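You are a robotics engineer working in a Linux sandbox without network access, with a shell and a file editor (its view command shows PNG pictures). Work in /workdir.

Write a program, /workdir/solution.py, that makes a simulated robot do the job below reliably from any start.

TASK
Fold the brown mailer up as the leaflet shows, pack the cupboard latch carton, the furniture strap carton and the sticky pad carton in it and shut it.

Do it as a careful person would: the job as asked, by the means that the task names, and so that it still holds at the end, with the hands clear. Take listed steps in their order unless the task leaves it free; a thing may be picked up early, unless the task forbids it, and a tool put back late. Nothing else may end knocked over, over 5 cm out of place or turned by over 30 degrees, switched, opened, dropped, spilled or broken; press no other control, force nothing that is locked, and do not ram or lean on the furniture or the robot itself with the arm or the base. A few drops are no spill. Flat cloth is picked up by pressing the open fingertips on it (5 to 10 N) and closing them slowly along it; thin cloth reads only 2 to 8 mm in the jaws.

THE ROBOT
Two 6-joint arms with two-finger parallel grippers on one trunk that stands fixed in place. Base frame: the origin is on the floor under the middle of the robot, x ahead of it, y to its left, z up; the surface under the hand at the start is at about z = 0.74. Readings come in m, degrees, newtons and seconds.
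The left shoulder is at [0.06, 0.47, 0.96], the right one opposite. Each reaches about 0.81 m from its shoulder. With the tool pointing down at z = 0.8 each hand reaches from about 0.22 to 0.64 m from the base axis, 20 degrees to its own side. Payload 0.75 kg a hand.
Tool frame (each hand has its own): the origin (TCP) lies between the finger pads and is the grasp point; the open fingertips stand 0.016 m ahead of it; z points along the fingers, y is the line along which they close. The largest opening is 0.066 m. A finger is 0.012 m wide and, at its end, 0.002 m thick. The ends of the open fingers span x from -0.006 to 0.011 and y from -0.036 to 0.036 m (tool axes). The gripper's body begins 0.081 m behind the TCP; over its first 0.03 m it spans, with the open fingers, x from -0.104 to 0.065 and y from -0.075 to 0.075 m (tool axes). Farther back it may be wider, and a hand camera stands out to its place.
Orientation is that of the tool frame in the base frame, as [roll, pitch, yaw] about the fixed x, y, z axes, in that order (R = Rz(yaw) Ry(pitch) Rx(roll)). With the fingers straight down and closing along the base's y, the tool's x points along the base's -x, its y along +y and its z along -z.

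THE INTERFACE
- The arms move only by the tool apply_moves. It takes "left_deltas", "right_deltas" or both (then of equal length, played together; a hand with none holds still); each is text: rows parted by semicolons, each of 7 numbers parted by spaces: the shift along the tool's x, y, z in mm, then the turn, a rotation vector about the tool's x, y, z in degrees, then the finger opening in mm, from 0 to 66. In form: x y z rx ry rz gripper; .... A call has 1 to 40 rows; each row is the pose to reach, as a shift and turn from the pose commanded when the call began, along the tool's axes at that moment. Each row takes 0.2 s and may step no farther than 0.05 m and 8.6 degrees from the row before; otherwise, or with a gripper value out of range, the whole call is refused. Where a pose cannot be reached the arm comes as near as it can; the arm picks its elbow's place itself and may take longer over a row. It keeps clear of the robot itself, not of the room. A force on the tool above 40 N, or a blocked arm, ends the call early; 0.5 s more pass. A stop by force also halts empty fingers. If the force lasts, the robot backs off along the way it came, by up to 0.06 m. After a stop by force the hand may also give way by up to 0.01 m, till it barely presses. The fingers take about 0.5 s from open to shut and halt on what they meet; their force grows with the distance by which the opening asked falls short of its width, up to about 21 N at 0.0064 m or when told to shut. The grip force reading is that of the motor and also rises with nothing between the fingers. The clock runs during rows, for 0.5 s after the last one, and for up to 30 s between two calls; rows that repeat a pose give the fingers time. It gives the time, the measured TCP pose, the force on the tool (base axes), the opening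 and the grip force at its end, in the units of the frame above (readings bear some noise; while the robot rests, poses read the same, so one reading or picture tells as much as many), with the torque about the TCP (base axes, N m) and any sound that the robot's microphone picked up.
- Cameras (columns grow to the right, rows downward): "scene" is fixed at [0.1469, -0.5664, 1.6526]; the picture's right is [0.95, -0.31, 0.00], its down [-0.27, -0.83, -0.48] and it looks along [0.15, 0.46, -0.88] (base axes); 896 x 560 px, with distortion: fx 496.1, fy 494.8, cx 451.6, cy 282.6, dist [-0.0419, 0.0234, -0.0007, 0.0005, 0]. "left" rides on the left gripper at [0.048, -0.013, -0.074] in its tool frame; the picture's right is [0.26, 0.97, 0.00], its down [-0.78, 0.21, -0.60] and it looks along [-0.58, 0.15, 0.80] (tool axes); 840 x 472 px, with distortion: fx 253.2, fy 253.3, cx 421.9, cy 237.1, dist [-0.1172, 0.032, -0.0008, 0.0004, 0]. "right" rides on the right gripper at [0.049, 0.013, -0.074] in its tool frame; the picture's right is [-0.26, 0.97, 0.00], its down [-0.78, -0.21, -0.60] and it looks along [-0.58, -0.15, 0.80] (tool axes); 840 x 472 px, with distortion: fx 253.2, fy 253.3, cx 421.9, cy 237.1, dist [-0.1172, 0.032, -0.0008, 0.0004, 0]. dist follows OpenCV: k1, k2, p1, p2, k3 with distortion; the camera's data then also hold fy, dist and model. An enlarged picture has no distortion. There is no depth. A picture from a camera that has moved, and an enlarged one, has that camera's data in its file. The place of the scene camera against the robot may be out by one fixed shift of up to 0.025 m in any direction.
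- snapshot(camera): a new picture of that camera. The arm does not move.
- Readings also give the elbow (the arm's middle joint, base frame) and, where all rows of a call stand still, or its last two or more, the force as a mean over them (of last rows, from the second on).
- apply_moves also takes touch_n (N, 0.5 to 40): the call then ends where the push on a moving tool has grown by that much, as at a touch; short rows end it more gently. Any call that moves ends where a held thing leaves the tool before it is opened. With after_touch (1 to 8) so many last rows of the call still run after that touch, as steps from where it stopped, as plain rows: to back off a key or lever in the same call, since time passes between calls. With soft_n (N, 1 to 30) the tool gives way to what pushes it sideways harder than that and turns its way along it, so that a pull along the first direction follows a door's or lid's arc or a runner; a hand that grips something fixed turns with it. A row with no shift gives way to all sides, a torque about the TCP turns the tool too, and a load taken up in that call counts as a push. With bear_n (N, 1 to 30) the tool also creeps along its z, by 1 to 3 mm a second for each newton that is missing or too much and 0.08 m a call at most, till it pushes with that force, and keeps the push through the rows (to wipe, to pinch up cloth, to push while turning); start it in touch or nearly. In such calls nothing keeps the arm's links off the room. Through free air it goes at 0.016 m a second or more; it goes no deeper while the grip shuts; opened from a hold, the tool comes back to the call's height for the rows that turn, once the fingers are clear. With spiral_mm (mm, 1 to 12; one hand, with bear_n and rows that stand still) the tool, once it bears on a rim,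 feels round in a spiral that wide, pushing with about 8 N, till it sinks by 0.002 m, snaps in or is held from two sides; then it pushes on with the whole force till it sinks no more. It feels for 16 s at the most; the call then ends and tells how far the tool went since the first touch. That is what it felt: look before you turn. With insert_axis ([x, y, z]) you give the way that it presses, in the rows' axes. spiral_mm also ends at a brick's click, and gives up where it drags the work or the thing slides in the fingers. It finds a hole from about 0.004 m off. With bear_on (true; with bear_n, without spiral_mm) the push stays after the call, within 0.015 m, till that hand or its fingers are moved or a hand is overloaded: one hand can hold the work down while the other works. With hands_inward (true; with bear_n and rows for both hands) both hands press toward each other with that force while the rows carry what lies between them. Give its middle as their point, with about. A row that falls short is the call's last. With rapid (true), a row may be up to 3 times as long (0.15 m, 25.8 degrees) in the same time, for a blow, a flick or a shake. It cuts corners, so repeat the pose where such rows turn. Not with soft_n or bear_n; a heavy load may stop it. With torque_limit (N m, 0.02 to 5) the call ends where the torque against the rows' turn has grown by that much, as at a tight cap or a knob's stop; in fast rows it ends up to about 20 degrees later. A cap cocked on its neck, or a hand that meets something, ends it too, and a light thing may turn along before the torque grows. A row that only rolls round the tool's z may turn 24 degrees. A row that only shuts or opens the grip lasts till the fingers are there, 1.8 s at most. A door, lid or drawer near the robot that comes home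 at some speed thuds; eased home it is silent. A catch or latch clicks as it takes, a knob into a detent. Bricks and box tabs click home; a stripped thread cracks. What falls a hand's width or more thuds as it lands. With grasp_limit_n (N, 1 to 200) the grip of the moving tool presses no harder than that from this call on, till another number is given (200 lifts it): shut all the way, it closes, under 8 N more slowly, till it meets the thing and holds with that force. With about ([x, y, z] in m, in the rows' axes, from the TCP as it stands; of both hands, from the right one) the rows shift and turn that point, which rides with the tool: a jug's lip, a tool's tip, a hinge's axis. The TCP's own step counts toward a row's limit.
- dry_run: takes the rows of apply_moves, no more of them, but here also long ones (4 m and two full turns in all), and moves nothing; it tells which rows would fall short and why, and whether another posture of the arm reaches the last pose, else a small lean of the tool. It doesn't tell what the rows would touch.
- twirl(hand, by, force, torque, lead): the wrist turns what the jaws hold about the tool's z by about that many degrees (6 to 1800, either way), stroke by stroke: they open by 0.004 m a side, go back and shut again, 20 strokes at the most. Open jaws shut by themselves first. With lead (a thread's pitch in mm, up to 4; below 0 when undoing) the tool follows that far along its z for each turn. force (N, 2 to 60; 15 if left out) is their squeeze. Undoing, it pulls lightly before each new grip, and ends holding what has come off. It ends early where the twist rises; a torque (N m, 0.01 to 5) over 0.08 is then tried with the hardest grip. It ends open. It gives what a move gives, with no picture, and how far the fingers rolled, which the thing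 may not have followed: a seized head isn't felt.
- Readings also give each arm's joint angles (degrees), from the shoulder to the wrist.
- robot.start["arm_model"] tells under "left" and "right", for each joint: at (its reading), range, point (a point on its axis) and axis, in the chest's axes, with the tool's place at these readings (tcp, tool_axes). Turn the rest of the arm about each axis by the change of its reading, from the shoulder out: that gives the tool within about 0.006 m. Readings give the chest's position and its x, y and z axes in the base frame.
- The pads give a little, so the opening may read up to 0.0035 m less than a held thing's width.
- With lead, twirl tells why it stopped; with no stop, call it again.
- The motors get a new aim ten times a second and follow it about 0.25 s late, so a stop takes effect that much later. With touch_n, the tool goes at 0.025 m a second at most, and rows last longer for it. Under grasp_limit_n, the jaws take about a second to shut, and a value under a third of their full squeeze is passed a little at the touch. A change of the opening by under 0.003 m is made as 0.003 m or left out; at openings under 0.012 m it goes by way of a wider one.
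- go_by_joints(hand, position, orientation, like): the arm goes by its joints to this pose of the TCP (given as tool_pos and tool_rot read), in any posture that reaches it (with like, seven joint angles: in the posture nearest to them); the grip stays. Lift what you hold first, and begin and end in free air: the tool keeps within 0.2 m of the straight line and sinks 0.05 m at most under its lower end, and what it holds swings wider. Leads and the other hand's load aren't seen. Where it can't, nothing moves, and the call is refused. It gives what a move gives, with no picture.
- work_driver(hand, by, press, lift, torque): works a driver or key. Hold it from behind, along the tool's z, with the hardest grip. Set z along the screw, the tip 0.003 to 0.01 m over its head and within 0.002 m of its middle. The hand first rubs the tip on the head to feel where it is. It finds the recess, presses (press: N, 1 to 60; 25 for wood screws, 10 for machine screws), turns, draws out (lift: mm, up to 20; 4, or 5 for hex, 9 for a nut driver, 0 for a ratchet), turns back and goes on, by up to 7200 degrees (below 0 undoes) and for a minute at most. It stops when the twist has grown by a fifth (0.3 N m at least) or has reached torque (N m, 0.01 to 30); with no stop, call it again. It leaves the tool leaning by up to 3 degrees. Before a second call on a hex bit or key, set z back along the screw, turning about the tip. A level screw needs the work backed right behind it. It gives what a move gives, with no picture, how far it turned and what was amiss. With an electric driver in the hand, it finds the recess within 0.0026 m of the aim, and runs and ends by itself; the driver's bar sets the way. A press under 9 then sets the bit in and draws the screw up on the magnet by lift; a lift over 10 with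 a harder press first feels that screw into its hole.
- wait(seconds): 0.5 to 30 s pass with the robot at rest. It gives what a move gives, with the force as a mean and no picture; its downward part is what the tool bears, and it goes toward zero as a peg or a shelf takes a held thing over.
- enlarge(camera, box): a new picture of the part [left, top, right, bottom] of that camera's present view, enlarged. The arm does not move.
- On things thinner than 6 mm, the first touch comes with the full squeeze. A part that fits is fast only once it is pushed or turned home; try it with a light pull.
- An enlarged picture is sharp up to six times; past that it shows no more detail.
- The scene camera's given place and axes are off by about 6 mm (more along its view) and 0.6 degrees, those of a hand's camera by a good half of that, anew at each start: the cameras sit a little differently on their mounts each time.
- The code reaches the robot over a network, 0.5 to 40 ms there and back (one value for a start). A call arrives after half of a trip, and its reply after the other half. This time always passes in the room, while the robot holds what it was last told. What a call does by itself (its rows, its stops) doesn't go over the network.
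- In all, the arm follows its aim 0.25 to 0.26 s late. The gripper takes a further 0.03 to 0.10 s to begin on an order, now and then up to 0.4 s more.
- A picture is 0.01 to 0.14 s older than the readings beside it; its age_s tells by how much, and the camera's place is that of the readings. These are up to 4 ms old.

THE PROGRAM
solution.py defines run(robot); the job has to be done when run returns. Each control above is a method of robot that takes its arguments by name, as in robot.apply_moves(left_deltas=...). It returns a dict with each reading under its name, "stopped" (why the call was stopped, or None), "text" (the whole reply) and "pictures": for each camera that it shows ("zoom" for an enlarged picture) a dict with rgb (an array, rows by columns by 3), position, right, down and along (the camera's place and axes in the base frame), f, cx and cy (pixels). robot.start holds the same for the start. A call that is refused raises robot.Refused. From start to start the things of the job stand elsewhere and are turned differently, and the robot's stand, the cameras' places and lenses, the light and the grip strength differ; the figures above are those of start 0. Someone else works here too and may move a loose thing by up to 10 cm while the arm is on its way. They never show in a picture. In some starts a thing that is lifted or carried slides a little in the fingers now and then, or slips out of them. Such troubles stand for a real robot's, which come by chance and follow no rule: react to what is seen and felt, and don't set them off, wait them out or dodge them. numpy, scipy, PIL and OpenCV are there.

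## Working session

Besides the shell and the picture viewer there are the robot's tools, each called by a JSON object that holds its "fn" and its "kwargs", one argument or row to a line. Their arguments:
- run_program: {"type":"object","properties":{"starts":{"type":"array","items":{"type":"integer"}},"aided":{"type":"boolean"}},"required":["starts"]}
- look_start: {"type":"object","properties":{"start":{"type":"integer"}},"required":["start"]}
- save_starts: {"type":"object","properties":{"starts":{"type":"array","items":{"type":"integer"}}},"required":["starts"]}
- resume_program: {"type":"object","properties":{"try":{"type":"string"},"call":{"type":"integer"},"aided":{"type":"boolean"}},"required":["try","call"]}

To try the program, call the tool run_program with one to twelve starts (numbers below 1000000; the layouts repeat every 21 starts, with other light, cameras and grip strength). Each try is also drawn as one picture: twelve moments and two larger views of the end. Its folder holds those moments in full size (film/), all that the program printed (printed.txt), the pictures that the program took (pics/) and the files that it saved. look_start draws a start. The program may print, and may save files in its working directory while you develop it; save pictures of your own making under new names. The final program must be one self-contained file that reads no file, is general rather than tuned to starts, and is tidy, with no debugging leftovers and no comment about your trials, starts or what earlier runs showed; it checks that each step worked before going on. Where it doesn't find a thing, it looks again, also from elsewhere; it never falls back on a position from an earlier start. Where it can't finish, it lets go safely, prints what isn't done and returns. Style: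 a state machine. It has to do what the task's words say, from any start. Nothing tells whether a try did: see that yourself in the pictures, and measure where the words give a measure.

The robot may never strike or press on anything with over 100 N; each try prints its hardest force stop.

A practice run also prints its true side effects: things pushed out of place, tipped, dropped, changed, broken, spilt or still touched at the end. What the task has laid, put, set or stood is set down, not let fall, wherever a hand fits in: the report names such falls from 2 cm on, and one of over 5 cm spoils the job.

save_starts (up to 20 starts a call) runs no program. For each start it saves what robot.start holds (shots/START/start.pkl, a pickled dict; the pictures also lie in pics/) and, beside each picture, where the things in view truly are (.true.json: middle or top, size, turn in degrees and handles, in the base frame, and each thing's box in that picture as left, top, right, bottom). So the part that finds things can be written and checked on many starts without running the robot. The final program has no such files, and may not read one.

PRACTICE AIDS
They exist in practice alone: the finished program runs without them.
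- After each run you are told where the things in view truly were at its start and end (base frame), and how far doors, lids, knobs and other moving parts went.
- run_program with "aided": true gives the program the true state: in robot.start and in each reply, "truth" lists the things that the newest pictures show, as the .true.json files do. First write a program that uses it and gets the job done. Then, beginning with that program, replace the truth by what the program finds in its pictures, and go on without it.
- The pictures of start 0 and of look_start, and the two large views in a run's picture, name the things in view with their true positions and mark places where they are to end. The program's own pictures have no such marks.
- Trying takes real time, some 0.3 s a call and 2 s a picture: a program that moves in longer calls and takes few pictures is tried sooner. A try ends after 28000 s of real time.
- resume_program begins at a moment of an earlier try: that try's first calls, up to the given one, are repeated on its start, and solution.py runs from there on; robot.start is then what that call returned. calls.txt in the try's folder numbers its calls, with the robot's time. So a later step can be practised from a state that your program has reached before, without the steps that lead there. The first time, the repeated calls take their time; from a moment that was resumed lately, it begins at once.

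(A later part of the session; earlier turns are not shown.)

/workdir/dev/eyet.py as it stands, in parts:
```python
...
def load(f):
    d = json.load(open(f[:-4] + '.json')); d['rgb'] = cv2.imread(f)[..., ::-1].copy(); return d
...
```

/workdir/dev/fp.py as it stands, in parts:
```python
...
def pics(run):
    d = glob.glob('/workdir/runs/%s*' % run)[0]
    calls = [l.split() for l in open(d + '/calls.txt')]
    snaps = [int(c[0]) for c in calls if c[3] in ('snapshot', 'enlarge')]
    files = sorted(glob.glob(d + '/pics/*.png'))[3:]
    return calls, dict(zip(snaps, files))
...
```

View /workdir/v/ends.png

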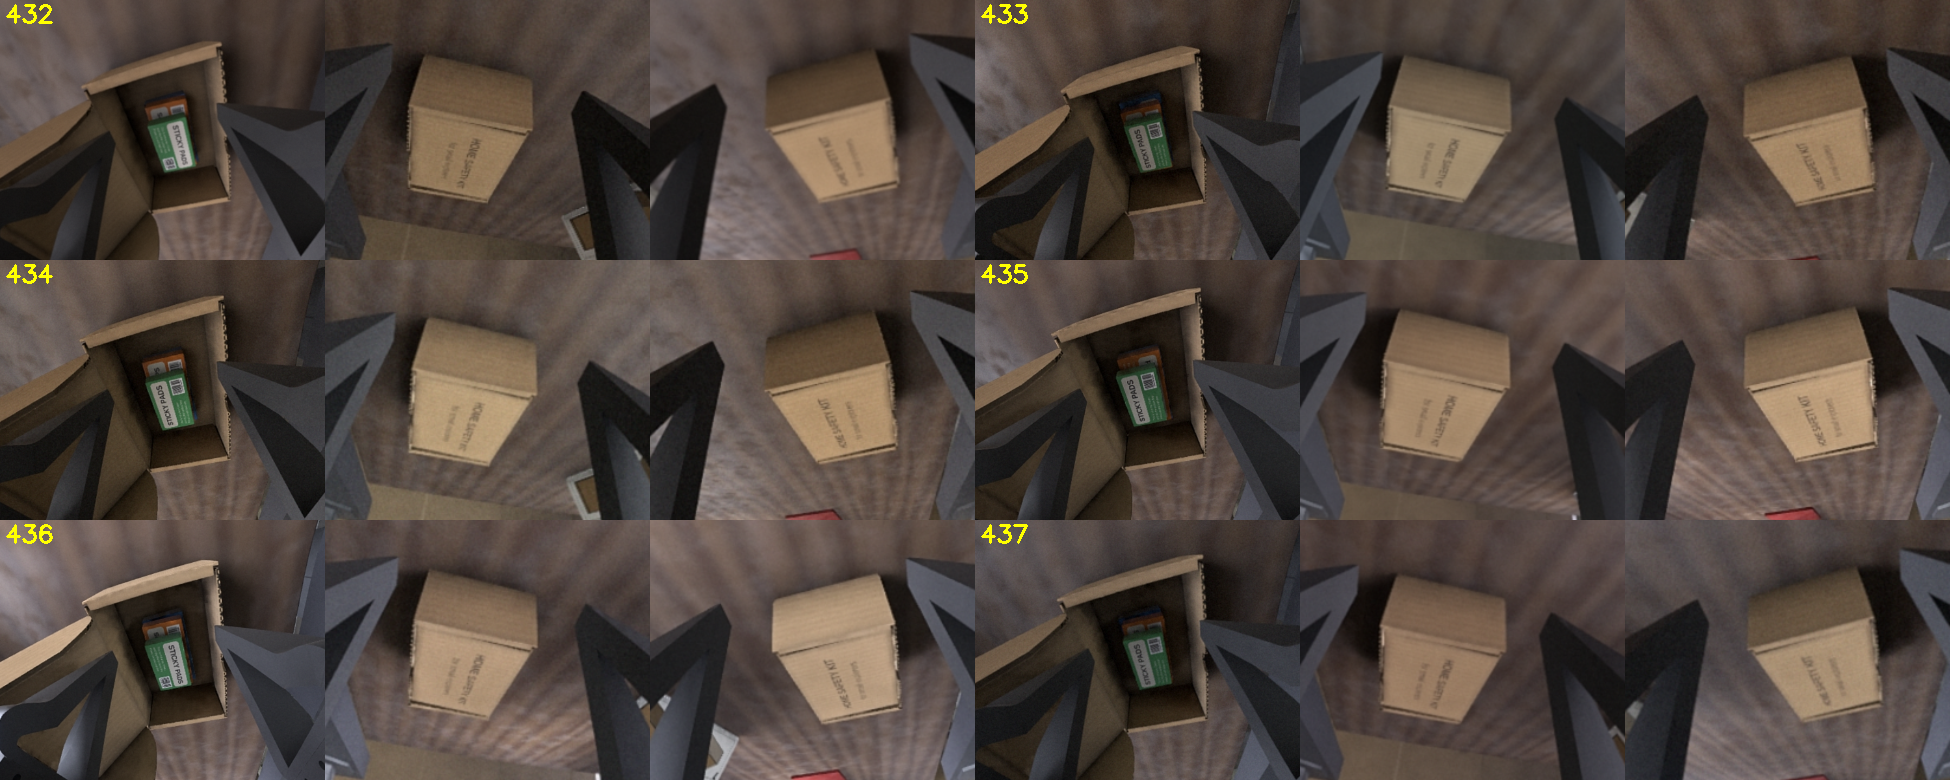

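{"fn": "run_program", "kwargs": {
  "starts": [438,439,440,441,442,443]
}}

```text
start 438: the program ran to its end; ended at 953 s after 590 calls; force stops 0; side effects: none; picture: runs/084_start438/film.png
truly, at the start (base frame, m): brown mailer middle [0.294, 0.024, 0.741], turned -80.0 degrees; cupboard latch carton middle [0.302, 0.382, 0.748], turned -118.0 degrees; brown mailer inside top [0.298, 0.025, 0.743], turned -80.0 degrees; furniture strap carton middle [0.252, -0.408, 0.748], turned -127.0 degrees; sticky pad carton middle [0.496, -0.275, 0.748], turned -67.0 degrees; brown mailer left back ear middle [0.363, 0.153, 0.741], turned to 0.0 degrees (shut 90.0, open 0.0); brown mailer left outer wall middle [0.273, 0.15, 0.741], turned to -0.0 degrees (shut 90.0, open 0.0); brown mailer back wall middle [0.384, 0.039, 0.741], turned to -0.0 degrees (shut 90.0, open 0.0); brown mailer left wall top middle [0.266, 0.188, 0.741], turned to 0.0 degrees (shut 90.0, open 0.0); brown mailer left lid wing middle [0.454, 0.16, 0.741], turned to 0.0 degrees (shut 90.0, open 0.0); brown mailer right inner wall middle [0.328, -0.176, 0.741], turned to 0.0 degrees (shut 90.0, open 0.0); brown mailer right wall top middle [0.321, -0.139, 0.741], turned to 0.0 degrees (shut 90.0, open 0.0); brown mailer left inner wall middle [0.26, 0.225, 0.741], turned to 0.0 degrees (shut 90.0, open 0.0); brown mailer right outer wall middle [0.315, -0.102, 0.741], turned to -0.0 degrees (shut 90.0, open 0.0); brown mailer lid middle [0.472, 0.054, 0.741], turned to -0.0 degrees (shut 90.0, open 0.0); brown mailer left front ear middle [0.186, 0.123, 0.741], turned to -0.0 degrees (shut 90.0, open 0.0)
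truly, at the end (base frame, m): brown mailer right wall top middle [0.343, -0.092, 0.81], turned to 92.7 degrees (shut 90.0, open 0.0); brown mailer left wall top middle [0.34, 0.089, 0.81], turned to 92.9 degrees (shut 90.0, open 0.0); brown mailer right outer wall middle [0.343, -0.095, 0.776], turned to 89.6 degrees (shut 90.0, open 0.0); brown mailer left outer wall middle [0.34, 0.092, 0.776], turned to 89.6 degrees (shut 90.0, open 0.0); brown mailer right lid wing middle [0.344, -0.084, 0.783], turned to 90.0 degrees (shut 90.0, open 0.0); brown mailer right inner wall middle [0.343, -0.088, 0.776], turned to 86.7 degrees (shut 90.0, open 0.0); brown mailer left lid wing middle [0.342, 0.08, 0.783], turned to 90.1 degrees (shut 90.0, open 0.0); brown mailer left inner wall middle [0.34, 0.085, 0.776], turned to 86.5 degrees (shut 90.0, open 0.0); brown mailer lid middle [0.342, -0.002, 0.808], turned to 91.3 degrees (shut 90.0, open 0.0); brown mailer front wall middle [0.284, -0.002, 0.776], turned to 89.3 degrees (shut 90.0, open 0.0); brown mailer tuck flap middle [0.287, -0.002, 0.775], turned to 88.4 degrees (shut 90.0, open 0.0); brown mailer back wall middle [0.397, -0.001, 0.776], turned to 91.1 degrees (shut 90.0, open 0.0)
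truly, parts that move: brown mailer left back ear turns from 90 (shut) to 0 (open) degrees: 0 at the start, -63.5 to 172 on the way, 89.5 at the end; brown mailer left outer wall turns from 90 (shut) to 0 (open) degrees: -0 at the start, -0 to 90.4 on the way, 89.6 at the end; brown mailer back wall turns from 90 (shut) to 0 (open) degrees: -0 at the start, -0 to 144 on the way, 91.1 at the end; brown mailer left wall top turns from 90 (shut) to 0 (open) degrees: 0 at the start, -0.2 to 100.5 on the way, 92.9 at the end; brown mailer left lid wing turns from 90 (shut) to 0 (open) degrees: 0 at the start, -4.6 to 172 on the way, 90.1 at the end; brown mailer right inner wall turns from 90 (shut) to 0 (open) degrees: 0 at the start, 0 to 111.7 on the way, 86.7 at the end; brown mailer right wall top turns from 90 (shut) to 0 (open) degrees: 0 at the start, -0.2 to 96.4 on the way, 92.7 at the end; brown mailer left inner wall turns from 90 (shut) to 0 (open) degrees: 0 at the start, 0 to 110.2 on the way, 86.5 at the end
the mailer is folded, packed and shut

start 439: the program ran to its end; ended at 1036 s after 652 calls; force stops 0; side effects: none; picture: runs/084_start439/film.png
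truly, at the start (base frame, m): brown mailer middle [0.328, -0.095, 0.741], turned -60.0 degrees; cupboard latch carton middle [0.313, 0.348, 0.748], turned -120.0 degrees; brown mailer inside top [0.331, -0.093, 0.743], turned -60.0 degrees; furniture strap carton middle [0.28, -0.349, 0.748], turned 91.0 degrees; sticky pad carton middle [0.399, -0.396, 0.748], turned -14.0 degrees; brown mailer right inner wall middle [0.428, -0.271, 0.741], turned to 0.0 degrees (shut 90.0, open 0.0); brown mailer right wall top middle [0.41, -0.239, 0.741], turned to 0.0 degrees (shut 90.0, open 0.0); brown mailer right front ear middle [0.307, -0.239, 0.741], turned to -0.0 degrees (shut 90.0, open 0.0); brown mailer right outer wall middle [0.391, -0.206, 0.741], turned to -0.0 degrees (shut 90.0, open 0.0); brown mailer left back ear middle [0.348, 0.05, 0.741], turned to 0.0 degrees (shut 90.0, open 0.0); brown mailer left lid wing middle [0.431, 0.088, 0.741], turned to 0.0 degrees (shut 90.0, open 0.0); brown mailer left outer wall middle [0.264, 0.017, 0.741], turned to -0.0 degrees (shut 90.0, open 0.0); brown mailer left wall top middle [0.245, 0.049, 0.741], turned to 0.0 degrees (shut 90.0, open 0.0); brown mailer right back ear middle [0.462, -0.15, 0.741], turned to 0.0 degrees (shut 90.0, open 0.0); brown mailer left inner wall middle [0.227, 0.082, 0.741], turned to 0.0 degrees (shut 90.0, open 0.0); brown mailer back wall middle [0.407, -0.049, 0.741], turned to -0.0 degrees (shut 90.0, open 0.0)
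truly, at the end (base frame, m): brown mailer right wall top middle [0.336, -0.094, 0.81], turned to 92.7 degrees (shut 90.0, open 0.0); brown mailer left wall top middle [0.338, 0.086, 0.81], turned to 93.4 degrees (shut 90.0, open 0.0); brown mailer right outer wall middle [0.336, -0.097, 0.776], turned to 89.6 degrees (shut 90.0, open 0.0); brown mailer left outer wall middle [0.338, 0.09, 0.776], turned to 89.6 degrees (shut 90.0, open 0.0); brown mailer right lid wing middle [0.338, -0.086, 0.783], turned to 89.7 degrees (shut 90.0, open 0.0); brown mailer right inner wall middle [0.336, -0.09, 0.776], turned to 86.7 degrees (shut 90.0, open 0.0); brown mailer left lid wing middle [0.34, 0.078, 0.783], turned to 89.8 degrees (shut 90.0, open 0.0); brown mailer left inner wall middle [0.338, 0.082, 0.776], turned to 86.0 degrees (shut 90.0, open 0.0); brown mailer lid middle [0.338, -0.004, 0.808], turned to 91.4 degrees (shut 90.0, open 0.0); brown mailer front wall middle [0.28, -0.003, 0.776], turned to 89.4 degrees (shut 90.0, open 0.0); brown mailer back wall middle [0.393, -0.004, 0.776], turned to 91.0 degrees (shut 90.0, open 0.0)
truly, parts that move: brown mailer right inner wall turns from 90 (shut) to 0 (open) degrees: 0 at the start, 0 to 109.4 on the way, 86.7 at the end; brown mailer right wall top turns from 90 (shut) to 0 (open) degrees: 0 at the start, -0.2 to 98.6 on the way, 92.7 at the end; brown mailer right front ear turns from 90 (shut) to 0 (open) degrees: -0 at the start, -16.7 to 172 on the way, 89.5 at the end; brown mailer right outer wall turns from 90 (shut) to 0 (open) degrees: -0 at the start, -4.3 to 90.4 on the way, 89.6 at the end; brown mailer left back ear turns from 90 (shut) to 0 (open) degrees: 0 at the start, -62.7 to 172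 on the way, 89.5 at the end; brown mailer left lid wing turns from 90 (shut) to 0 (open) degrees: 0 at the start, -4.6 to 172 on the way, 89.8 at the end; brown mailer left outer wall turns from 90 (shut) to 0 (open) degrees: -0 at the start, -0 to 90.4 on the way, 89.6 at the end; brown mailer left wall top turns from 90 (shut) to 0 (open) degrees: 0 at the start, -0.2 to 100.2 on the way, 93.4 at the end
clear the table: a move ended early: stopped in row 3 (left hand): the held thing left the tool; the commanded pose is now the measured one
letting go: the left hand does not hold the cupboard latch carton
the mailer is folded, packed and shut

start 440: the program ran to its end; ended at 1023 s after 659 calls; force stops 0; side effects: none; picture: runs/084_start440/film.png
truly, at the start (base frame, m): brown mailer middle [0.359, -0.053, 0.741], turned -128.0 degrees; cupboard latch carton middle [0.315, 0.31, 0.748], turned -165.0 degrees; brown mailer inside top [0.362, -0.055, 0.743], turned -128.0 degrees; furniture strap carton middle [0.273, -0.369, 0.748], turned 87.0 degrees; sticky pad carton middle [0.38, -0.28, 0.748], turned 122.0 degrees; brown mailer left front ear middle [0.358, 0.093, 0.741], turned to -0.0 degrees (shut 90.0, open 0.0); brown mailer front wall middle [0.287, 0.002, 0.741], turned to 0.0 degrees (shut 90.0, open 0.0); brown mailer right lid wing middle [0.435, -0.249, 0.741], turned to 0.0 degrees (shut 90.0, open 0.0); brown mailer left outer wall middle [0.437, 0.048, 0.741], turned to -0.0 degrees (shut 90.0, open 0.0); brown mailer left wall top middle [0.46, 0.078, 0.741], turned to 0.0 degrees (shut 90.0, open 0.0); brown mailer left inner wall middle [0.483, 0.108, 0.741], turned to 0.0 degrees (shut 90.0, open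 0.0); brown mailer right back ear middle [0.359, -0.199, 0.741], turned to 0.0 degrees (shut 90.0, open 0.0); brown mailer left back ear middle [0.5, -0.017, 0.741], turned to 0.0 degrees (shut 90.0, open 0.0); brown mailer tuck flap middle [0.569, -0.216, 0.741], turned to -0.0 degrees (shut 90.0, open 0.0); brown mailer back wall middle [0.431, -0.109, 0.741], turned to -0.0 degrees (shut 90.0, open 0.0); brown mailer lid middle [0.501, -0.163, 0.741], turned to -0.0 degrees (shut 90.0, open 0.0)
truly, at the end (base frame, m): brown mailer right wall top middle [0.341, -0.092, 0.81], turned to 92.7 degrees (shut 90.0, open 0.0); brown mailer left wall top middle [0.341, 0.088, 0.81], turned to 93.1 degrees (shut 90.0, open 0.0); brown mailer right outer wall middle [0.341, -0.096, 0.776], turned to 89.6 degrees (shut 90.0, open 0.0); brown mailer right lid wing middle [0.342, -0.084, 0.783], turned to 89.7 degrees (shut 90.0, open 0.0); brown mailer left outer wall middle [0.341, 0.091, 0.776], turned to 89.6 degrees (shut 90.0, open 0.0); brown mailer right inner wall middle [0.341, -0.088, 0.776], turned to 86.7 degrees (shut 90.0, open 0.0); brown mailer left lid wing middle [0.343, 0.08, 0.783], turned to 89.8 degrees (shut 90.0, open 0.0); brown mailer left inner wall middle [0.341, 0.084, 0.776], turned to 86.3 degrees (shut 90.0, open 0.0); brown mailer lid middle [0.341, -0.002, 0.808], turned to 91.4 degrees (shut 90.0, open 0.0); brown mailer front wall middle [0.284, -0.002, 0.776], turned to 89.4 degrees (shut 90.0, open 0.0); brown mailer back wall middle [0.397, -0.002, 0.776], turned to 91.0 degrees (shut 90.0, open 0.0)
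truly, parts that move: brown mailer left front ear turns from 90 (shut) to 0 (open) degrees: -0 at the start, -52.8 to 172 on the way, 89.5 at the end; brown mailer front wall turns from 90 (shut) to 0 (open) degrees: 0 at the start, 0 to 145.6 on the way, 89.4 at the end; brown mailer right lid wing turns from 90 (shut) to 0 (open) degrees: 0 at the start, 0 to 172 on the way, 89.7 at the end; brown mailer left outer wall turns from 90 (shut) to 0 (open) degrees: -0 at the start, -0 to 90.4 on the way, 89.6 at the end; brown mailer left wall top turns from 90 (shut) to 0 (open) degrees: 0 at the start, -0.1 to 100.6 on the way, 93.1 at the end; brown mailer left inner wall turns from 90 (shut) to 0 (open) degrees: 0 at the start, 0 to 111.8 on the way, 86.3 at the end; brown mailer right back ear turns from 90 (shut) to 0 (open) degrees: 0 at the start, -11.1 to 172 on the way, 89.5 at the end; brown mailer left back ear turns from 90 (shut) to 0 (open) degrees: 0 at the start, -63.1 to 172 on the way, 89.5 at the end
the mailer is folded, packed and shut

start 441: the program ran to its end; ended at 998 s after 633 calls; force stops 0; side effects: none; picture: runs/084_start441/film.png
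truly, at the start (base frame, m): brown mailer middle [0.301, -0.075, 0.741], turned -75.0 degrees; cupboard latch carton middle [0.304, 0.376, 0.748], turned 76.0 degrees; brown mailer inside top [0.305, -0.074, 0.743], turned -75.0 degrees; furniture strap carton middle [0.282, -0.457, 0.748], turned 139.0 degrees; sticky pad carton middle [0.483, -0.263, 0.748], turned 124.0 degrees; brown mailer right inner wall middle [0.353, -0.272, 0.741], turned to 0.0 degrees (shut 90.0, open 0.0); brown mailer right wall top middle [0.344, -0.236, 0.741], turned to 0.0 degrees (shut 90.0, open 0.0); brown mailer left back ear middle [0.359, 0.059, 0.741], turned to 0.0 degrees (shut 90.0, open 0.0); brown mailer right outer wall middle [0.334, -0.199, 0.741], turned to -0.0 degrees (shut 90.0, open 0.0); brown mailer left outer wall middle [0.269, 0.048, 0.741], turned to -0.0 degrees (shut 90.0, open 0.0); brown mailer left wall top middle [0.259, 0.085, 0.741], turned to 0.0 degrees (shut 90.0, open 0.0); brown mailer left lid wing middle [0.448, 0.075, 0.741], turned to 0.0 degrees (shut 90.0, open 0.0); brown mailer right back ear middle [0.418, -0.164, 0.741], turned to 0.0 degrees (shut 90.0, open 0.0); brown mailer left inner wall middle [0.25, 0.121, 0.741], turned to 0.0 degrees (shut 90.0, open 0.0); brown mailer right front ear middle [0.244, -0.21, 0.741], turned to -0.0 degrees (shut 90.0, open 0.0); brown mailer back wall middle [0.39, -0.052, 0.741], turned to -0.0 degrees (shut 90.0, open 0.0)
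truly, at the end (base frame, m): brown mailer left wall top middle [0.347, 0.085, 0.81], turned to 93.4 degrees (shut 90.0, open 0.0); brown mailer right wall top middle [0.347, -0.096, 0.81], turned to 93.0 degrees (shut 90.0, open 0.0); brown mailer left outer wall middle [0.347, 0.088, 0.776], turned to 89.6 degrees (shut 90.0, open 0.0); brown mailer right outer wall middle [0.347, -0.099, 0.776], turned to 89.6 degrees (shut 90.0, open 0.0); brown mailer left lid wing middle [0.348, 0.077, 0.783], turned to 90.0 degrees (shut 90.0, open 0.0); brown mailer right lid wing middle [0.349, -0.088, 0.783], turned to 89.5 degrees (shut 90.0, open 0.0); brown mailer left inner wall middle [0.347, 0.081, 0.776], turned to 86.0 degrees (shut 90.0, open 0.0); brown mailer right inner wall middle [0.347, -0.092, 0.776], turned to 86.4 degrees (shut 90.0, open 0.0); brown mailer lid middle [0.347, -0.005, 0.808], turned to 91.3 degrees (shut 90.0, open 0.0); brown mailer front wall middle [0.29, -0.005, 0.776], turned to 89.3 degrees (shut 90.0, open 0.0); brown mailer back wall middle [0.403, -0.005, 0.776], turned to 91.1 degrees (shut 90.0, open 0.0); mailer leaflet middle [0.729, 0.03, 0.873], turned -81.0 degrees
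truly, parts that move: brown mailer right inner wall turns from 90 (shut) to 0 (open) degrees: 0 at the start, 0 to 111.9 on the way, 86.4 at the end; brown mailer right wall top turns from 90 (shut) to 0 (open) degrees: 0 at the start, -0.1 to 99.5 on the way, 93 at the end; brown mailer left back ear turns from 90 (shut) to 0 (open) degrees: 0 at the start, -63.1 to 172 on the way, 89.5 at the end; brown mailer right outer wall turns from 90 (shut) to 0 (open) degrees: -0 at the start, -4.8 to 90.5 on the way, 89.6 at the end; brown mailer left outer wall turns from 90 (shut) to 0 (open) degrees: -0 at the start, -0 to 90.4 on the way, 89.6 at the end; brown mailer left wall top turns from 90 (shut) to 0 (open) degrees: 0 at the start, -0.1 to 99.5 on the way, 93.4 at the end; brown mailer left lid wing turns from 90 (shut) to 0 (open) degrees: 0 at the start, -4.2 to 172 on the way, 90 at the end; brown mailer right back ear turns from 90 (shut) to 0 (open) degrees: 0 at the start, -10.5 to 172 on the way, 89.5 at the end
the mailer is folded, packed and shut

start 442: the program ran to its end; ended at 979 s after 611 calls; force stops 0; side effects: none; picture: runs/084_start442/film.png
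truly, at the start (base frame, m): brown mailer middle [0.265, -0.019, 0.741], turned -102.0 degrees; cupboard latch carton middle [0.427, 0.373, 0.748], turned 87.0 degrees; brown mailer inside top [0.268, -0.02, 0.743], turned -102.0 degrees; furniture strap carton middle [0.389, -0.391, 0.748], turned 80.0 degrees; sticky pad carton middle [0.368, -0.262, 0.748], turned -32.0 degrees; brown mailer left back ear middle [0.375, 0.076, 0.741], turned to 0.0 degrees (shut 90.0, open 0.0); brown mailer left outer wall middle [0.29, 0.106, 0.741], turned to -0.0 degrees (shut 90.0, open 0.0); brown mailer left wall top middle [0.298, 0.143, 0.741], turned to 0.0 degrees (shut 90.0, open 0.0); brown mailer left inner wall middle [0.305, 0.18, 0.741], turned to 0.0 degrees (shut 90.0, open 0.0); brown mailer left lid wing middle [0.463, 0.05, 0.741], turned to 0.0 degrees (shut 90.0, open 0.0); brown mailer back wall middle [0.354, -0.037, 0.741], turned to -0.0 degrees (shut 90.0, open 0.0); brown mailer left front ear middle [0.2, 0.112, 0.741], turned to -0.0 degrees (shut 90.0, open 0.0); brown mailer right lid wing middle [0.419, -0.161, 0.741], turned to 0.0 degrees (shut 90.0, open 0.0); brown mailer lid middle [0.441, -0.055, 0.741], turned to -0.0 degrees (shut 90.0, open 0.0); brown mailer front wall middle [0.176, -0.001, 0.741], turned to 0.0 degrees (shut 90.0, open 0.0); brown mailer right back ear middle [0.329, -0.15, 0.741], turned to 0.0 degrees (shut 90.0, open 0.0)
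truly, at the end (base frame, m): brown mailer right wall top middle [0.349, -0.092, 0.81], turned to 92.6 degrees (shut 90.0, open 0.0); brown mailer left wall top middle [0.349, 0.088, 0.81], turned to 93.3 degrees (shut 90.0, open 0.0); brown mailer right outer wall middle [0.349, -0.095, 0.776], turned to 89.6 degrees (shut 90.0, open 0.0); brown mailer left outer wall middle [0.349, 0.092, 0.776], turned to 89.6 degrees (shut 90.0, open 0.0); brown mailer right lid wing middle [0.351, -0.084, 0.783], turned to 89.8 degrees (shut 90.0, open 0.0); brown mailer left lid wing middle [0.351, 0.08, 0.783], turned to 89.7 degrees (shut 90.0, open 0.0); brown mailer right inner wall middle [0.349, -0.088, 0.776], turned to 86.8 degrees (shut 90.0, open 0.0); brown mailer left inner wall middle [0.349, 0.085, 0.776], turned to 86.1 degrees (shut 90.0, open 0.0); brown mailer lid middle [0.35, -0.002, 0.808], turned to 91.3 degrees (shut 90.0, open 0.0); brown mailer tuck flap middle [0.295, -0.002, 0.775], turned to 88.3 degrees (shut 90.0, open 0.0); brown mailer front wall middle [0.292, -0.002, 0.776], turned to 89.3 degrees (shut 90.0, open 0.0); brown mailer back wall middle [0.405, -0.002, 0.776], turned to 91.0 degrees (shut 90.0, open 0.0); mailer leaflet middle [0.729, 0.082, 0.873], turned -89.0 degrees
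truly, parts that move: brown mailer left back ear turns from 90 (shut) to 0 (open) degrees: 0 at the start, -61.9 to 172 on the way, 89.5 at the end; brown mailer left outer wall turns from 90 (shut) to 0 (open) degrees: -0 at the start, -0 to 90.4 on the way, 89.6 at the end; brown mailer left wall top turns from 90 (shut) to 0 (open) degrees: 0 at the start, -0.1 to 100.5 on the way, 93.3 at the end; brown mailer left inner wall turns from 90 (shut) to 0 (open) degrees: 0 at the start, 0 to 110.6 on the way, 86.1 at the end; brown mailer left lid wing turns from 90 (shut) to 0 (open) degrees: 0 at the start, -5 to 172 on the way, 89.7 at the end; brown mailer back wall turns from 90 (shut) to 0 (open) degrees: -0 at the start, -0 to 143.8 on the way, 91 at the end; brown mailer left front ear turns from 90 (shut) to 0 (open) degrees: -0 at the start, -52.2 to 172 on the way, 89.5 at the end; brown mailer right lid wing turns from 90 (shut) to 0 (open) degrees: 0 at the start, 0 to 172 on the way, 89.8 at the end
the mailer is folded, packed and shut

start 443: the program ran to its end; ended at 972 s after 619 calls; force stops 0; side effects: none; picture: runs/084_start443/film.png
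truly, at the start (base frame, m): brown mailer middle [0.323, -0.035, 0.741], turned -109.0 degrees; cupboard latch carton middle [0.394, 0.347, 0.748], turned -29.0 degrees; brown mailer inside top [0.327, -0.036, 0.743], turned -109.0 degrees; furniture strap carton middle [0.433, -0.279, 0.748], turned 149.0 degrees; sticky pad carton middle [0.417, -0.375, 0.748], turned 26.0 degrees; brown mailer right back ear middle [0.371, -0.172, 0.741], turned to 0.0 degrees (shut 90.0, open 0.0); brown mailer right lid wing middle [0.459, -0.194, 0.741], turned to 0.0 degrees (shut 90.0, open 0.0); brown mailer right wall top middle [0.27, -0.192, 0.741], turned to 0.0 degrees (shut 90.0, open 0.0); brown mailer right outer wall middle [0.282, -0.156, 0.741], turned to -0.0 degrees (shut 90.0, open 0.0); brown mailer right inner wall middle [0.258, -0.227, 0.741], turned to 0.0 degrees (shut 90.0, open 0.0); brown mailer left outer wall middle [0.364, 0.087, 0.741], turned to -0.0 degrees (shut 90.0, open 0.0); brown mailer left wall top middle [0.376, 0.123, 0.741], turned to 0.0 degrees (shut 90.0, open 0.0); brown mailer left front ear middle [0.275, 0.103, 0.741], turned to -0.0 degrees (shut 90.0, open 0.0); brown mailer left back ear middle [0.445, 0.046, 0.741], turned to 0.0 degrees (shut 90.0, open 0.0); brown mailer back wall middle [0.409, -0.064, 0.741], turned to -0.0 degrees (shut 90.0, open 0.0); brown mailer left inner wall middle [0.388, 0.158, 0.741], turned to 0.0 degrees (shut 90.0, open 0.0)
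truly, at the end (base frame, m): brown mailer right wall top middle [0.345, -0.097, 0.811], turned to 85.9 degrees (shut 90.0, open 0.0); brown mailer left wall top middle [0.349, 0.084, 0.81], turned to 93.0 degrees (shut 90.0, open 0.0); brown mailer right outer wall middle [0.345, -0.1, 0.776], turned to 89.6 degrees (shut 90.0, open 0.0); brown mailer left outer wall middle [0.349, 0.087, 0.776], turned to 89.6 degrees (shut 90.0, open 0.0); brown mailer right lid wing middle [0.347, -0.089, 0.783], turned to 89.7 degrees (shut 90.0, open 0.0); brown mailer right inner wall middle [0.345, -0.093, 0.777], turned to 93.5 degrees (shut 90.0, open 0.0); brown mailer left lid wing middle [0.351, 0.076, 0.783], turned to 89.6 degrees (shut 90.0, open 0.0); brown mailer left inner wall middle [0.349, 0.08, 0.776], turned to 86.4 degrees (shut 90.0, open 0.0); brown mailer lid middle [0.348, -0.007, 0.808], turned to 91.2 degrees (shut 90.0, open 0.0); brown mailer front wall middle [0.29, -0.005, 0.776], turned to 89.3 degrees (shut 90.0, open 0.0); brown mailer back wall middle [0.403, -0.008, 0.776], turned to 91.1 degrees (shut 90.0, open 0.0)
truly, parts that move: brown mailer right back ear turns from 90 (shut) to 0 (open) degrees: 0 at the start, -13.8 to 172 on the way, 89.5 at the end; brown mailer right lid wing turns from 90 (shut) to 0 (open) degrees: 0 at the start, 0 to 172 on the way, 89.7 at the end; brown mailer right wall top turns from 90 (shut) to 0 (open) degrees: 0 at the start, -0.2 to 93.8 on the way, 85.9 at the end; brown mailer right outer wall turns from 90 (shut) to 0 (open) degrees: -0 at the start, -5.7 to 90.6 on the way, 89.6 at the end; brown mailer right inner wall turns from 90 (shut) to 0 (open) degrees: 0 at the start, 0 to 110.5 on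 the way, 93.5 at the end; brown mailer left outer wall turns from 90 (shut) to 0 (open) degrees: -0 at the start, -0 to 90.4 on the way, 89.6 at the end; brown mailer left wall top turns from 90 (shut) to 0 (open) degrees: 0 at the start, -0.1 to 100.6 on the way, 93 at the end; brown mailer left front ear turns from 90 (shut) to 0 (open) degrees: -0 at the start, -50.9 to 172 on the way, 89.5 at the end
the mailer is folded, packed and shut
```

```bash
cd /workdir/dev; cmp final_v3.py ../solution.py && echo same; python3 ends.py 084; cat ends.py; grep -c "" /workdir/runs/084_start443/calls.txt
```

```text
same
import sys,glob,cv2,numpy as np,os
rows=[]
for r in sorted(glob.glob('/workdir/runs/%s_start*'%sys.argv[1])):
    P=sorted(glob.glob(r+'/pics/*.png'),key=lambda f:int(os.path.basename(f).split('_')[0])); n=[int(os.path.basename(f).split('_')[0]) for f in P]
    lone=[f for i,f in enumerate(P) if 'right' in f and n[i]-1 not in n]
    ims=[cv2.resize(cv2.imread(lone[-1])[0:400,170:670],(325,260))]+[cv2.resize(cv2.imread(f)[130:350,283:558],(325,260)) for f in P[-2:]]
    row=np.hstack(ims); cv2.putText(row,r.split('start')[-1],(5,22),0,.8,(0,255,255),2); rows.append(row)
while len(rows)%2: rows.append(rows[0]*0)
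cv2.imwrite('/workdir/v/ends.png',np.vstack([np.hstack(rows[i:i+2]) for i in range(0,len(rows),2)]))
619
```

View /workdir/v/ends.png

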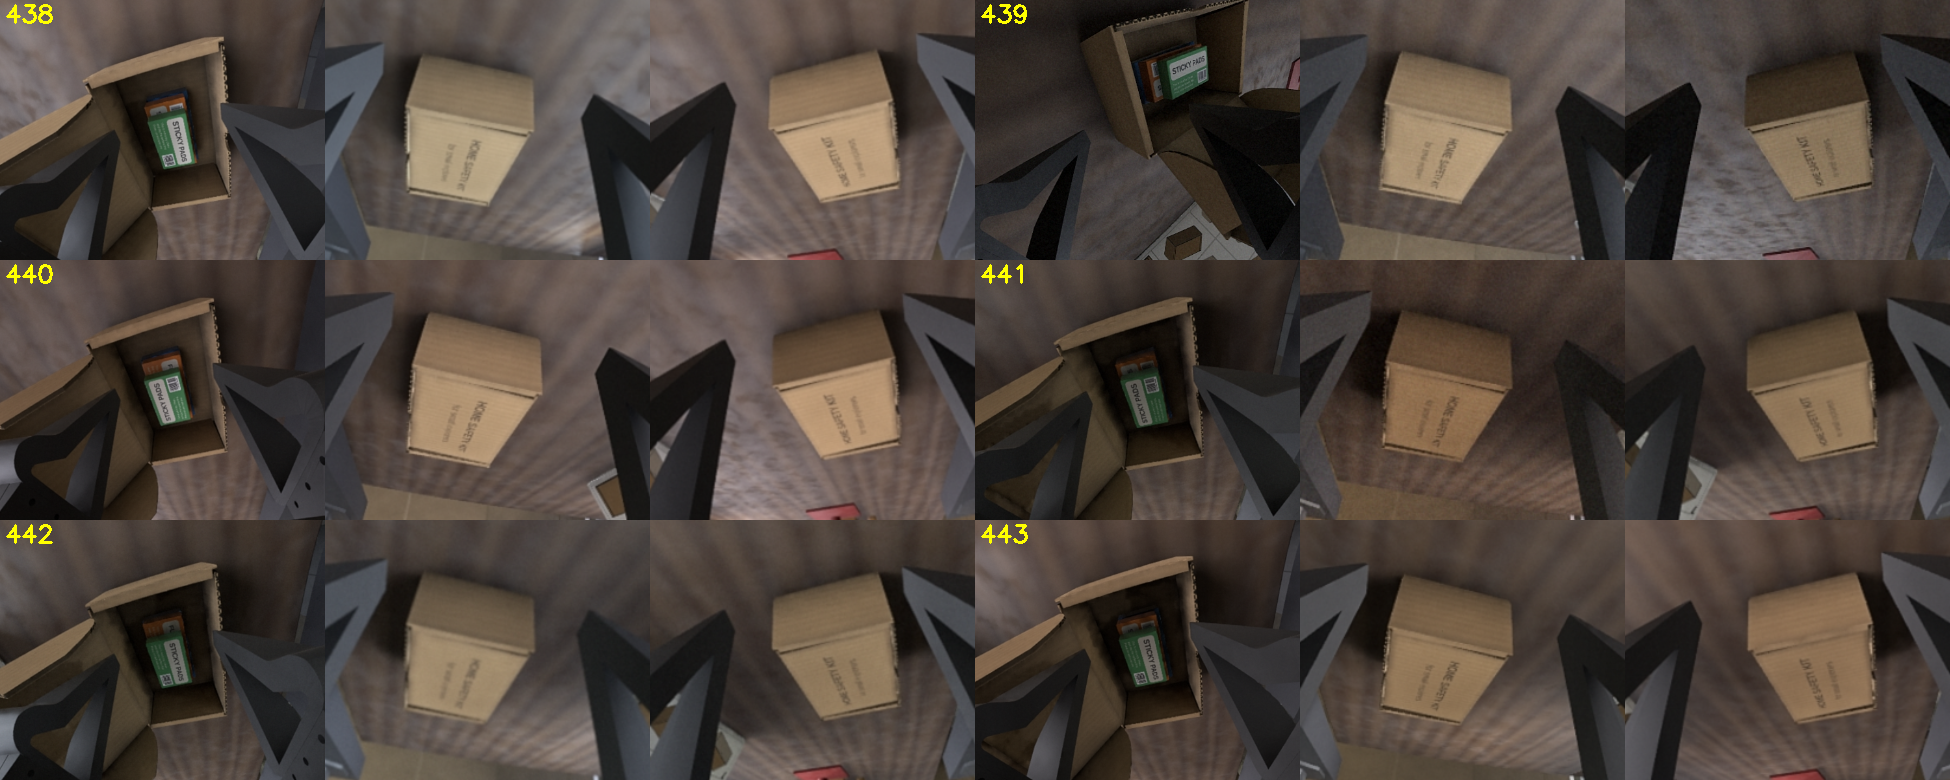

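```bash
cd /workdir/dev; python3 - <<'E'
import glob, os, json, cv2, numpy as np, fp
tiles=[]
for r in sorted(glob.glob('/workdir/runs/08[34]_start*')):
    P=sorted(glob.glob(r+'/pics/*_left.png'),key=lambda f:int(os.path.basename(f).split('_')[0]))
    best=None
    for f in P[len(P)//2:]:
        d=json.load(open(f[:-4]+'.json')); p=d['position']
        if abs(p[1]-0.11)<0.03 and 0.9<p[2]<0.97 and d['along'][1]<-0.4:
            im=cv2.imread(f); h=cv2.cvtColor(im,cv2.COLOR_BGR2HSV)
            blue=((h[...,0]>97)&(h[...,0]<115)&(h[...,1]>115)&(h[...,2]>40))[50:320,300:560].sum()
            if best is None or blue>best[0]: best=(blue,im)
    im=cv2.resize(best[1][0:400,170:670],(300,240)); cv2.putText(im,r[-3:],(5,22),0,.8,(0,255,255),2); tiles.append(im)
top=np.vstack([np.hstack(tiles[:6]),np.hstack(tiles[6:])])
calls,P=fp.pics('084_start439')
gos=[int(c[0]) for c in calls if c[3]=='go_by_joints']; at=gos[2]
before=[c for c in P if c<at and 'left' in P[c]][-3:]; after=[c for c in P if c>at and 'left' in P[c]][:1]
ims=[]
for c in [before[0],before[2]]+after:
    im=cv2.resize(cv2.imread(P[c]),(600,337)); cv2.putText(im,'439 call %d'%c,(5,20),0,.7,(0,255,255),2); ims.append(im)
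cv2.imwrite('/workdir/v/a.png',np.vstack([top,np.hstack(ims)]))
print(gos, before, after)
E
grep -n "def roll_side" -A62 job.py | tail -42
```

```text
[1, 2, 70, 73] [42, 61, 64] [76]
479-        else:
480-            self.go(arm, Way(fork(v + 28, z + 25, 0, 48).pose, 0, roomy=True))
481-            self.work(arm, fork(v + 12, z - 19, 0, 48), fork(v - 8, z - 19, 0, 48), fork(min(v - 8, 190), 55, 0, 48),
482-                      fork(min(v - 8, 160), 62, 0, 48), step=12)
483-            self.work(arm, *map(pusher, (55, 67, 79, 90)))
484-        self.work(arm, fork(94.8, 62, 24, 48, 6, 3, dwell=1), step=4)
485-        self.work(arm, fork(94.8, 56, 24, 48, 6, 8), fork(94.8, 45, 24, 48, 4, 14, dwell=1), step=3)
486-        box.angles.update(zip(side_creases(arm), ROLLED))
487-        self.work(arm, fork(95.5, 45, 36, 25), fork(97, 32, 42, 5), fork(101, 24, 46, -7), step=6)
488-        for _ in range(3):
489-            self.work(arm, fork(98, 22, 32, -7), fork(96, 22, 17, -7, dwell=1), step=1.5)
490-            self.work(arm, fork(90, 22, 0, -7, 0, 3, dwell=2), step=3, grasp_limit_n=FULL_GRIP)
491-            self.work(arm, Way(dwell=1), fork(90, 13, 0, -7, 0, 9, dwell=2), step=1, grasp_limit_n=TAB_GRIP)
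492-            self.work(arm, Way(arm.pose, push=-4 * Z), Way(opening=20, dwell=2), fork(98, 20, 30, -7), step=4, grasp_limit_n=FULL_GRIP)
493-            if self.motion.clicks >= 2:
494-                break
495-        self.work(arm, fork(104, 20, 36, 0), fork(104, 90, 36, 0))
496-        self.go(arm, fork(100, 100, 0, 0), fork(90, 100, 0, 48), fork(79, 82, 0, 48), step=20)
497-        self.work(arm, fork(79, 71, 0, 48, 0, 3), fork(79, 68, 0, 48, 0, 18, dwell=1), step=3)
498-        self.work(arm, Way(arm.pose, push=(0, 0, 0)), fork(85, 100, 0, 48), fork(150, 120, 0, 48))
499-
500-    def fold_tuck(self, arm):
501-        """Pinches the tuck flap, folds it over and bends the lid back with it, clear of the opening."""
502-        box, side = self.box, arm.side
503-
504-        def fork(lid, tuck, opening=0, back=0, force=0.0, **more):
505-            bent = box.bent({"lid": lid, "tuck flap": tuck})
506-            flap = bent.panel("tuck flap")
507-            pose = flap * Pose((279.3, 62 * side, CARD / 2), tool_axes((0.36, side, 0), X)) * Pose(-back * Z)
508-            return Way(pose, opening, push=force * unit(bent.hinge("lid")[0] - flap((279.3, 0, CARD / 2))), **more)
509-
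510-        lid, tuck = box.angles["lid"], box.angles["tuck flap"]
511-        self.go(arm, fork(lid, tuck, 40, 110, roomy=True, step=30), fork(lid, tuck, 40), step=15)
512-        self.pinch(arm, fork(lid, tuck), "tuck flap")
513-        box.angles.update({"lid": -20.0, "tuck flap": 40.0})
514-        self.work(arm, *[fork(min(lid, -t / 3), t, force=t / 20) for t in (10, 20, 40, 60, 75, 90, 100, 110, 120, 130) if t > tuck])
515-        self.check_pinch(arm, "tuck flap")
516-        self.work(arm, fork(-50, 115, force=3), *[fork(a, 100) for a in (-65, -75, -85)], step=12)
517-        box.angles.update({"lid": -42.0, "tuck flap": 68.0})
518-        self.work(arm, *[fork(*pair) for pair in np.linspace((-85, 100), (-42, 68), 5)[1:]],
519-                  fork(-42, 68, 40, dwell=2), fork(-42, 68, 40, 110), step=12)
520-
```

View /workdir/v/a.png

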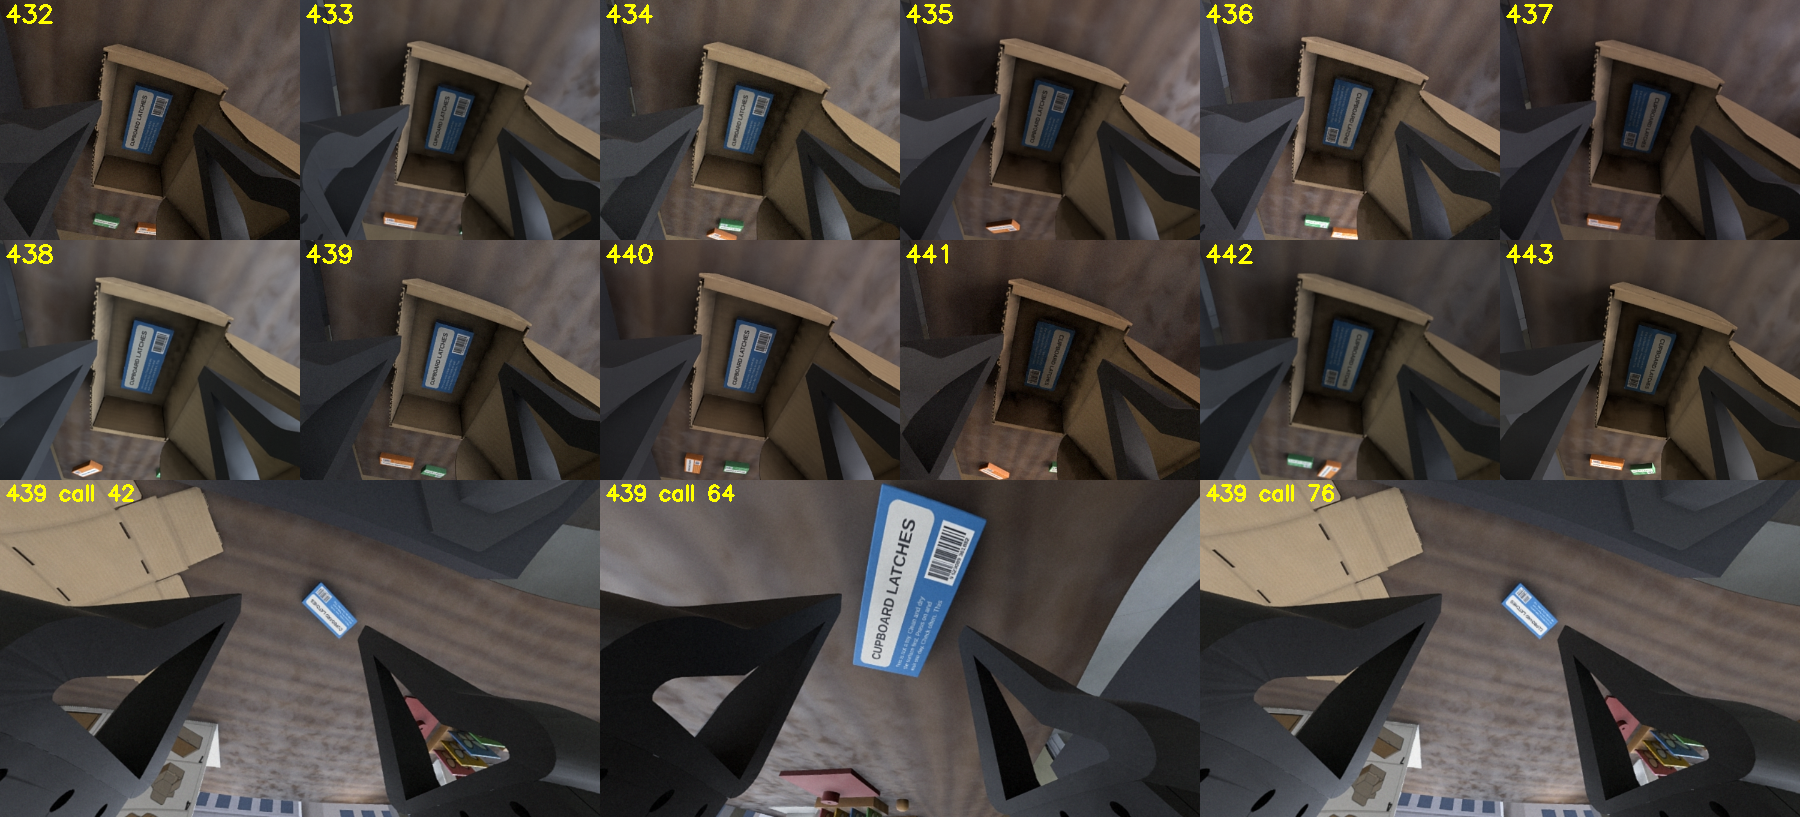

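```bash
cd /workdir; python3 - <<'E'
import glob, os, cv2, numpy as np
ims=[]
for s in (443,442):
    P=sorted(glob.glob('runs/084_start%d/pics/*_right.png'%s),key=lambda f:int(os.path.basename(f).split('_')[0]))
    im=cv2.resize(cv2.imread(P[-1])[140:320,330:500],None,fx=3,fy=3,interpolation=cv2.INTER_CUBIC); cv2.putText(im,str(s),(5,25),0,.9,(0,255,255),2); ims.append(im)
cv2.imwrite('v/a.png',np.hstack(ims))
E
grep -n "^\s*#" solution.py | cut -c1-170; grep -nic "truth\|debug\|pickle\|\bstart [0-9]" solution.py; cmp solution.py runs/084_start443/solution.py && cmp solution.py runs/083_start432/solution.py && echo "tested file = delivered file"
```

```text
12:# Lengths are in millimetres and angles in degrees throughout.
14:# ---------------------------------------------------------------- geometry
117:# ---------------------------------------------------------------- arms
373:# ---------------------------------------------------------------- pictures
498:# ---------------------------------------------------------------- hand cameras against the fingers
531:# ---------------------------------------------------------------- the flat blank
582:# ---------------------------------------------------------------- the mailer
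584:# Each flap: the panel that it hangs on, a point of its crease and the way it points in the flat blank.
648:# ---------------------------------------------------------------- following the mailer in pictures
854:# ---------------------------------------------------------------- finding things on the table
877:# Each carton: its size, and the range of hue and the least saturation of its print.
969:# ---------------------------------------------------------------- plans
971:# Where the mailer's base is put: while it is flat, while its walls are folded, and while its lid is worked on.
975:# Poses of the left hand (x, y, z, yaw and leans); the right hand mirrors them.
986:# While a wall swings up by its ear: the wall's angle, the ear's angle, and how far the hand rises above the ear's crease.
991:# The angles of a side's three creases: rolled in, sprung out again, raised and flat.
994:# Corners of the gripper's rail, camera and counterweight, from the fingertips.
1047:# ---------------------------------------------------------------- skills
1060:    # ---- moving
1112:    # ---- seeing
1188:    # ---- holding and moving the mailer
1303:    # ---- folding
1558:    # ---- cartons
1684:# ---------------------------------------------------------------- the job
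1746:    # ---- states
0
tested file = delivered file
```

View /workdir/v/a.png

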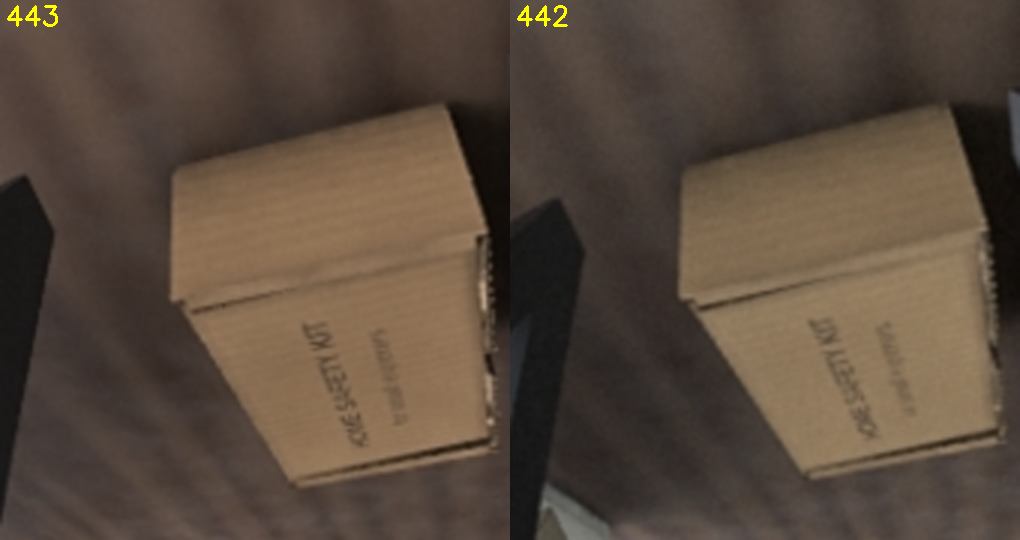

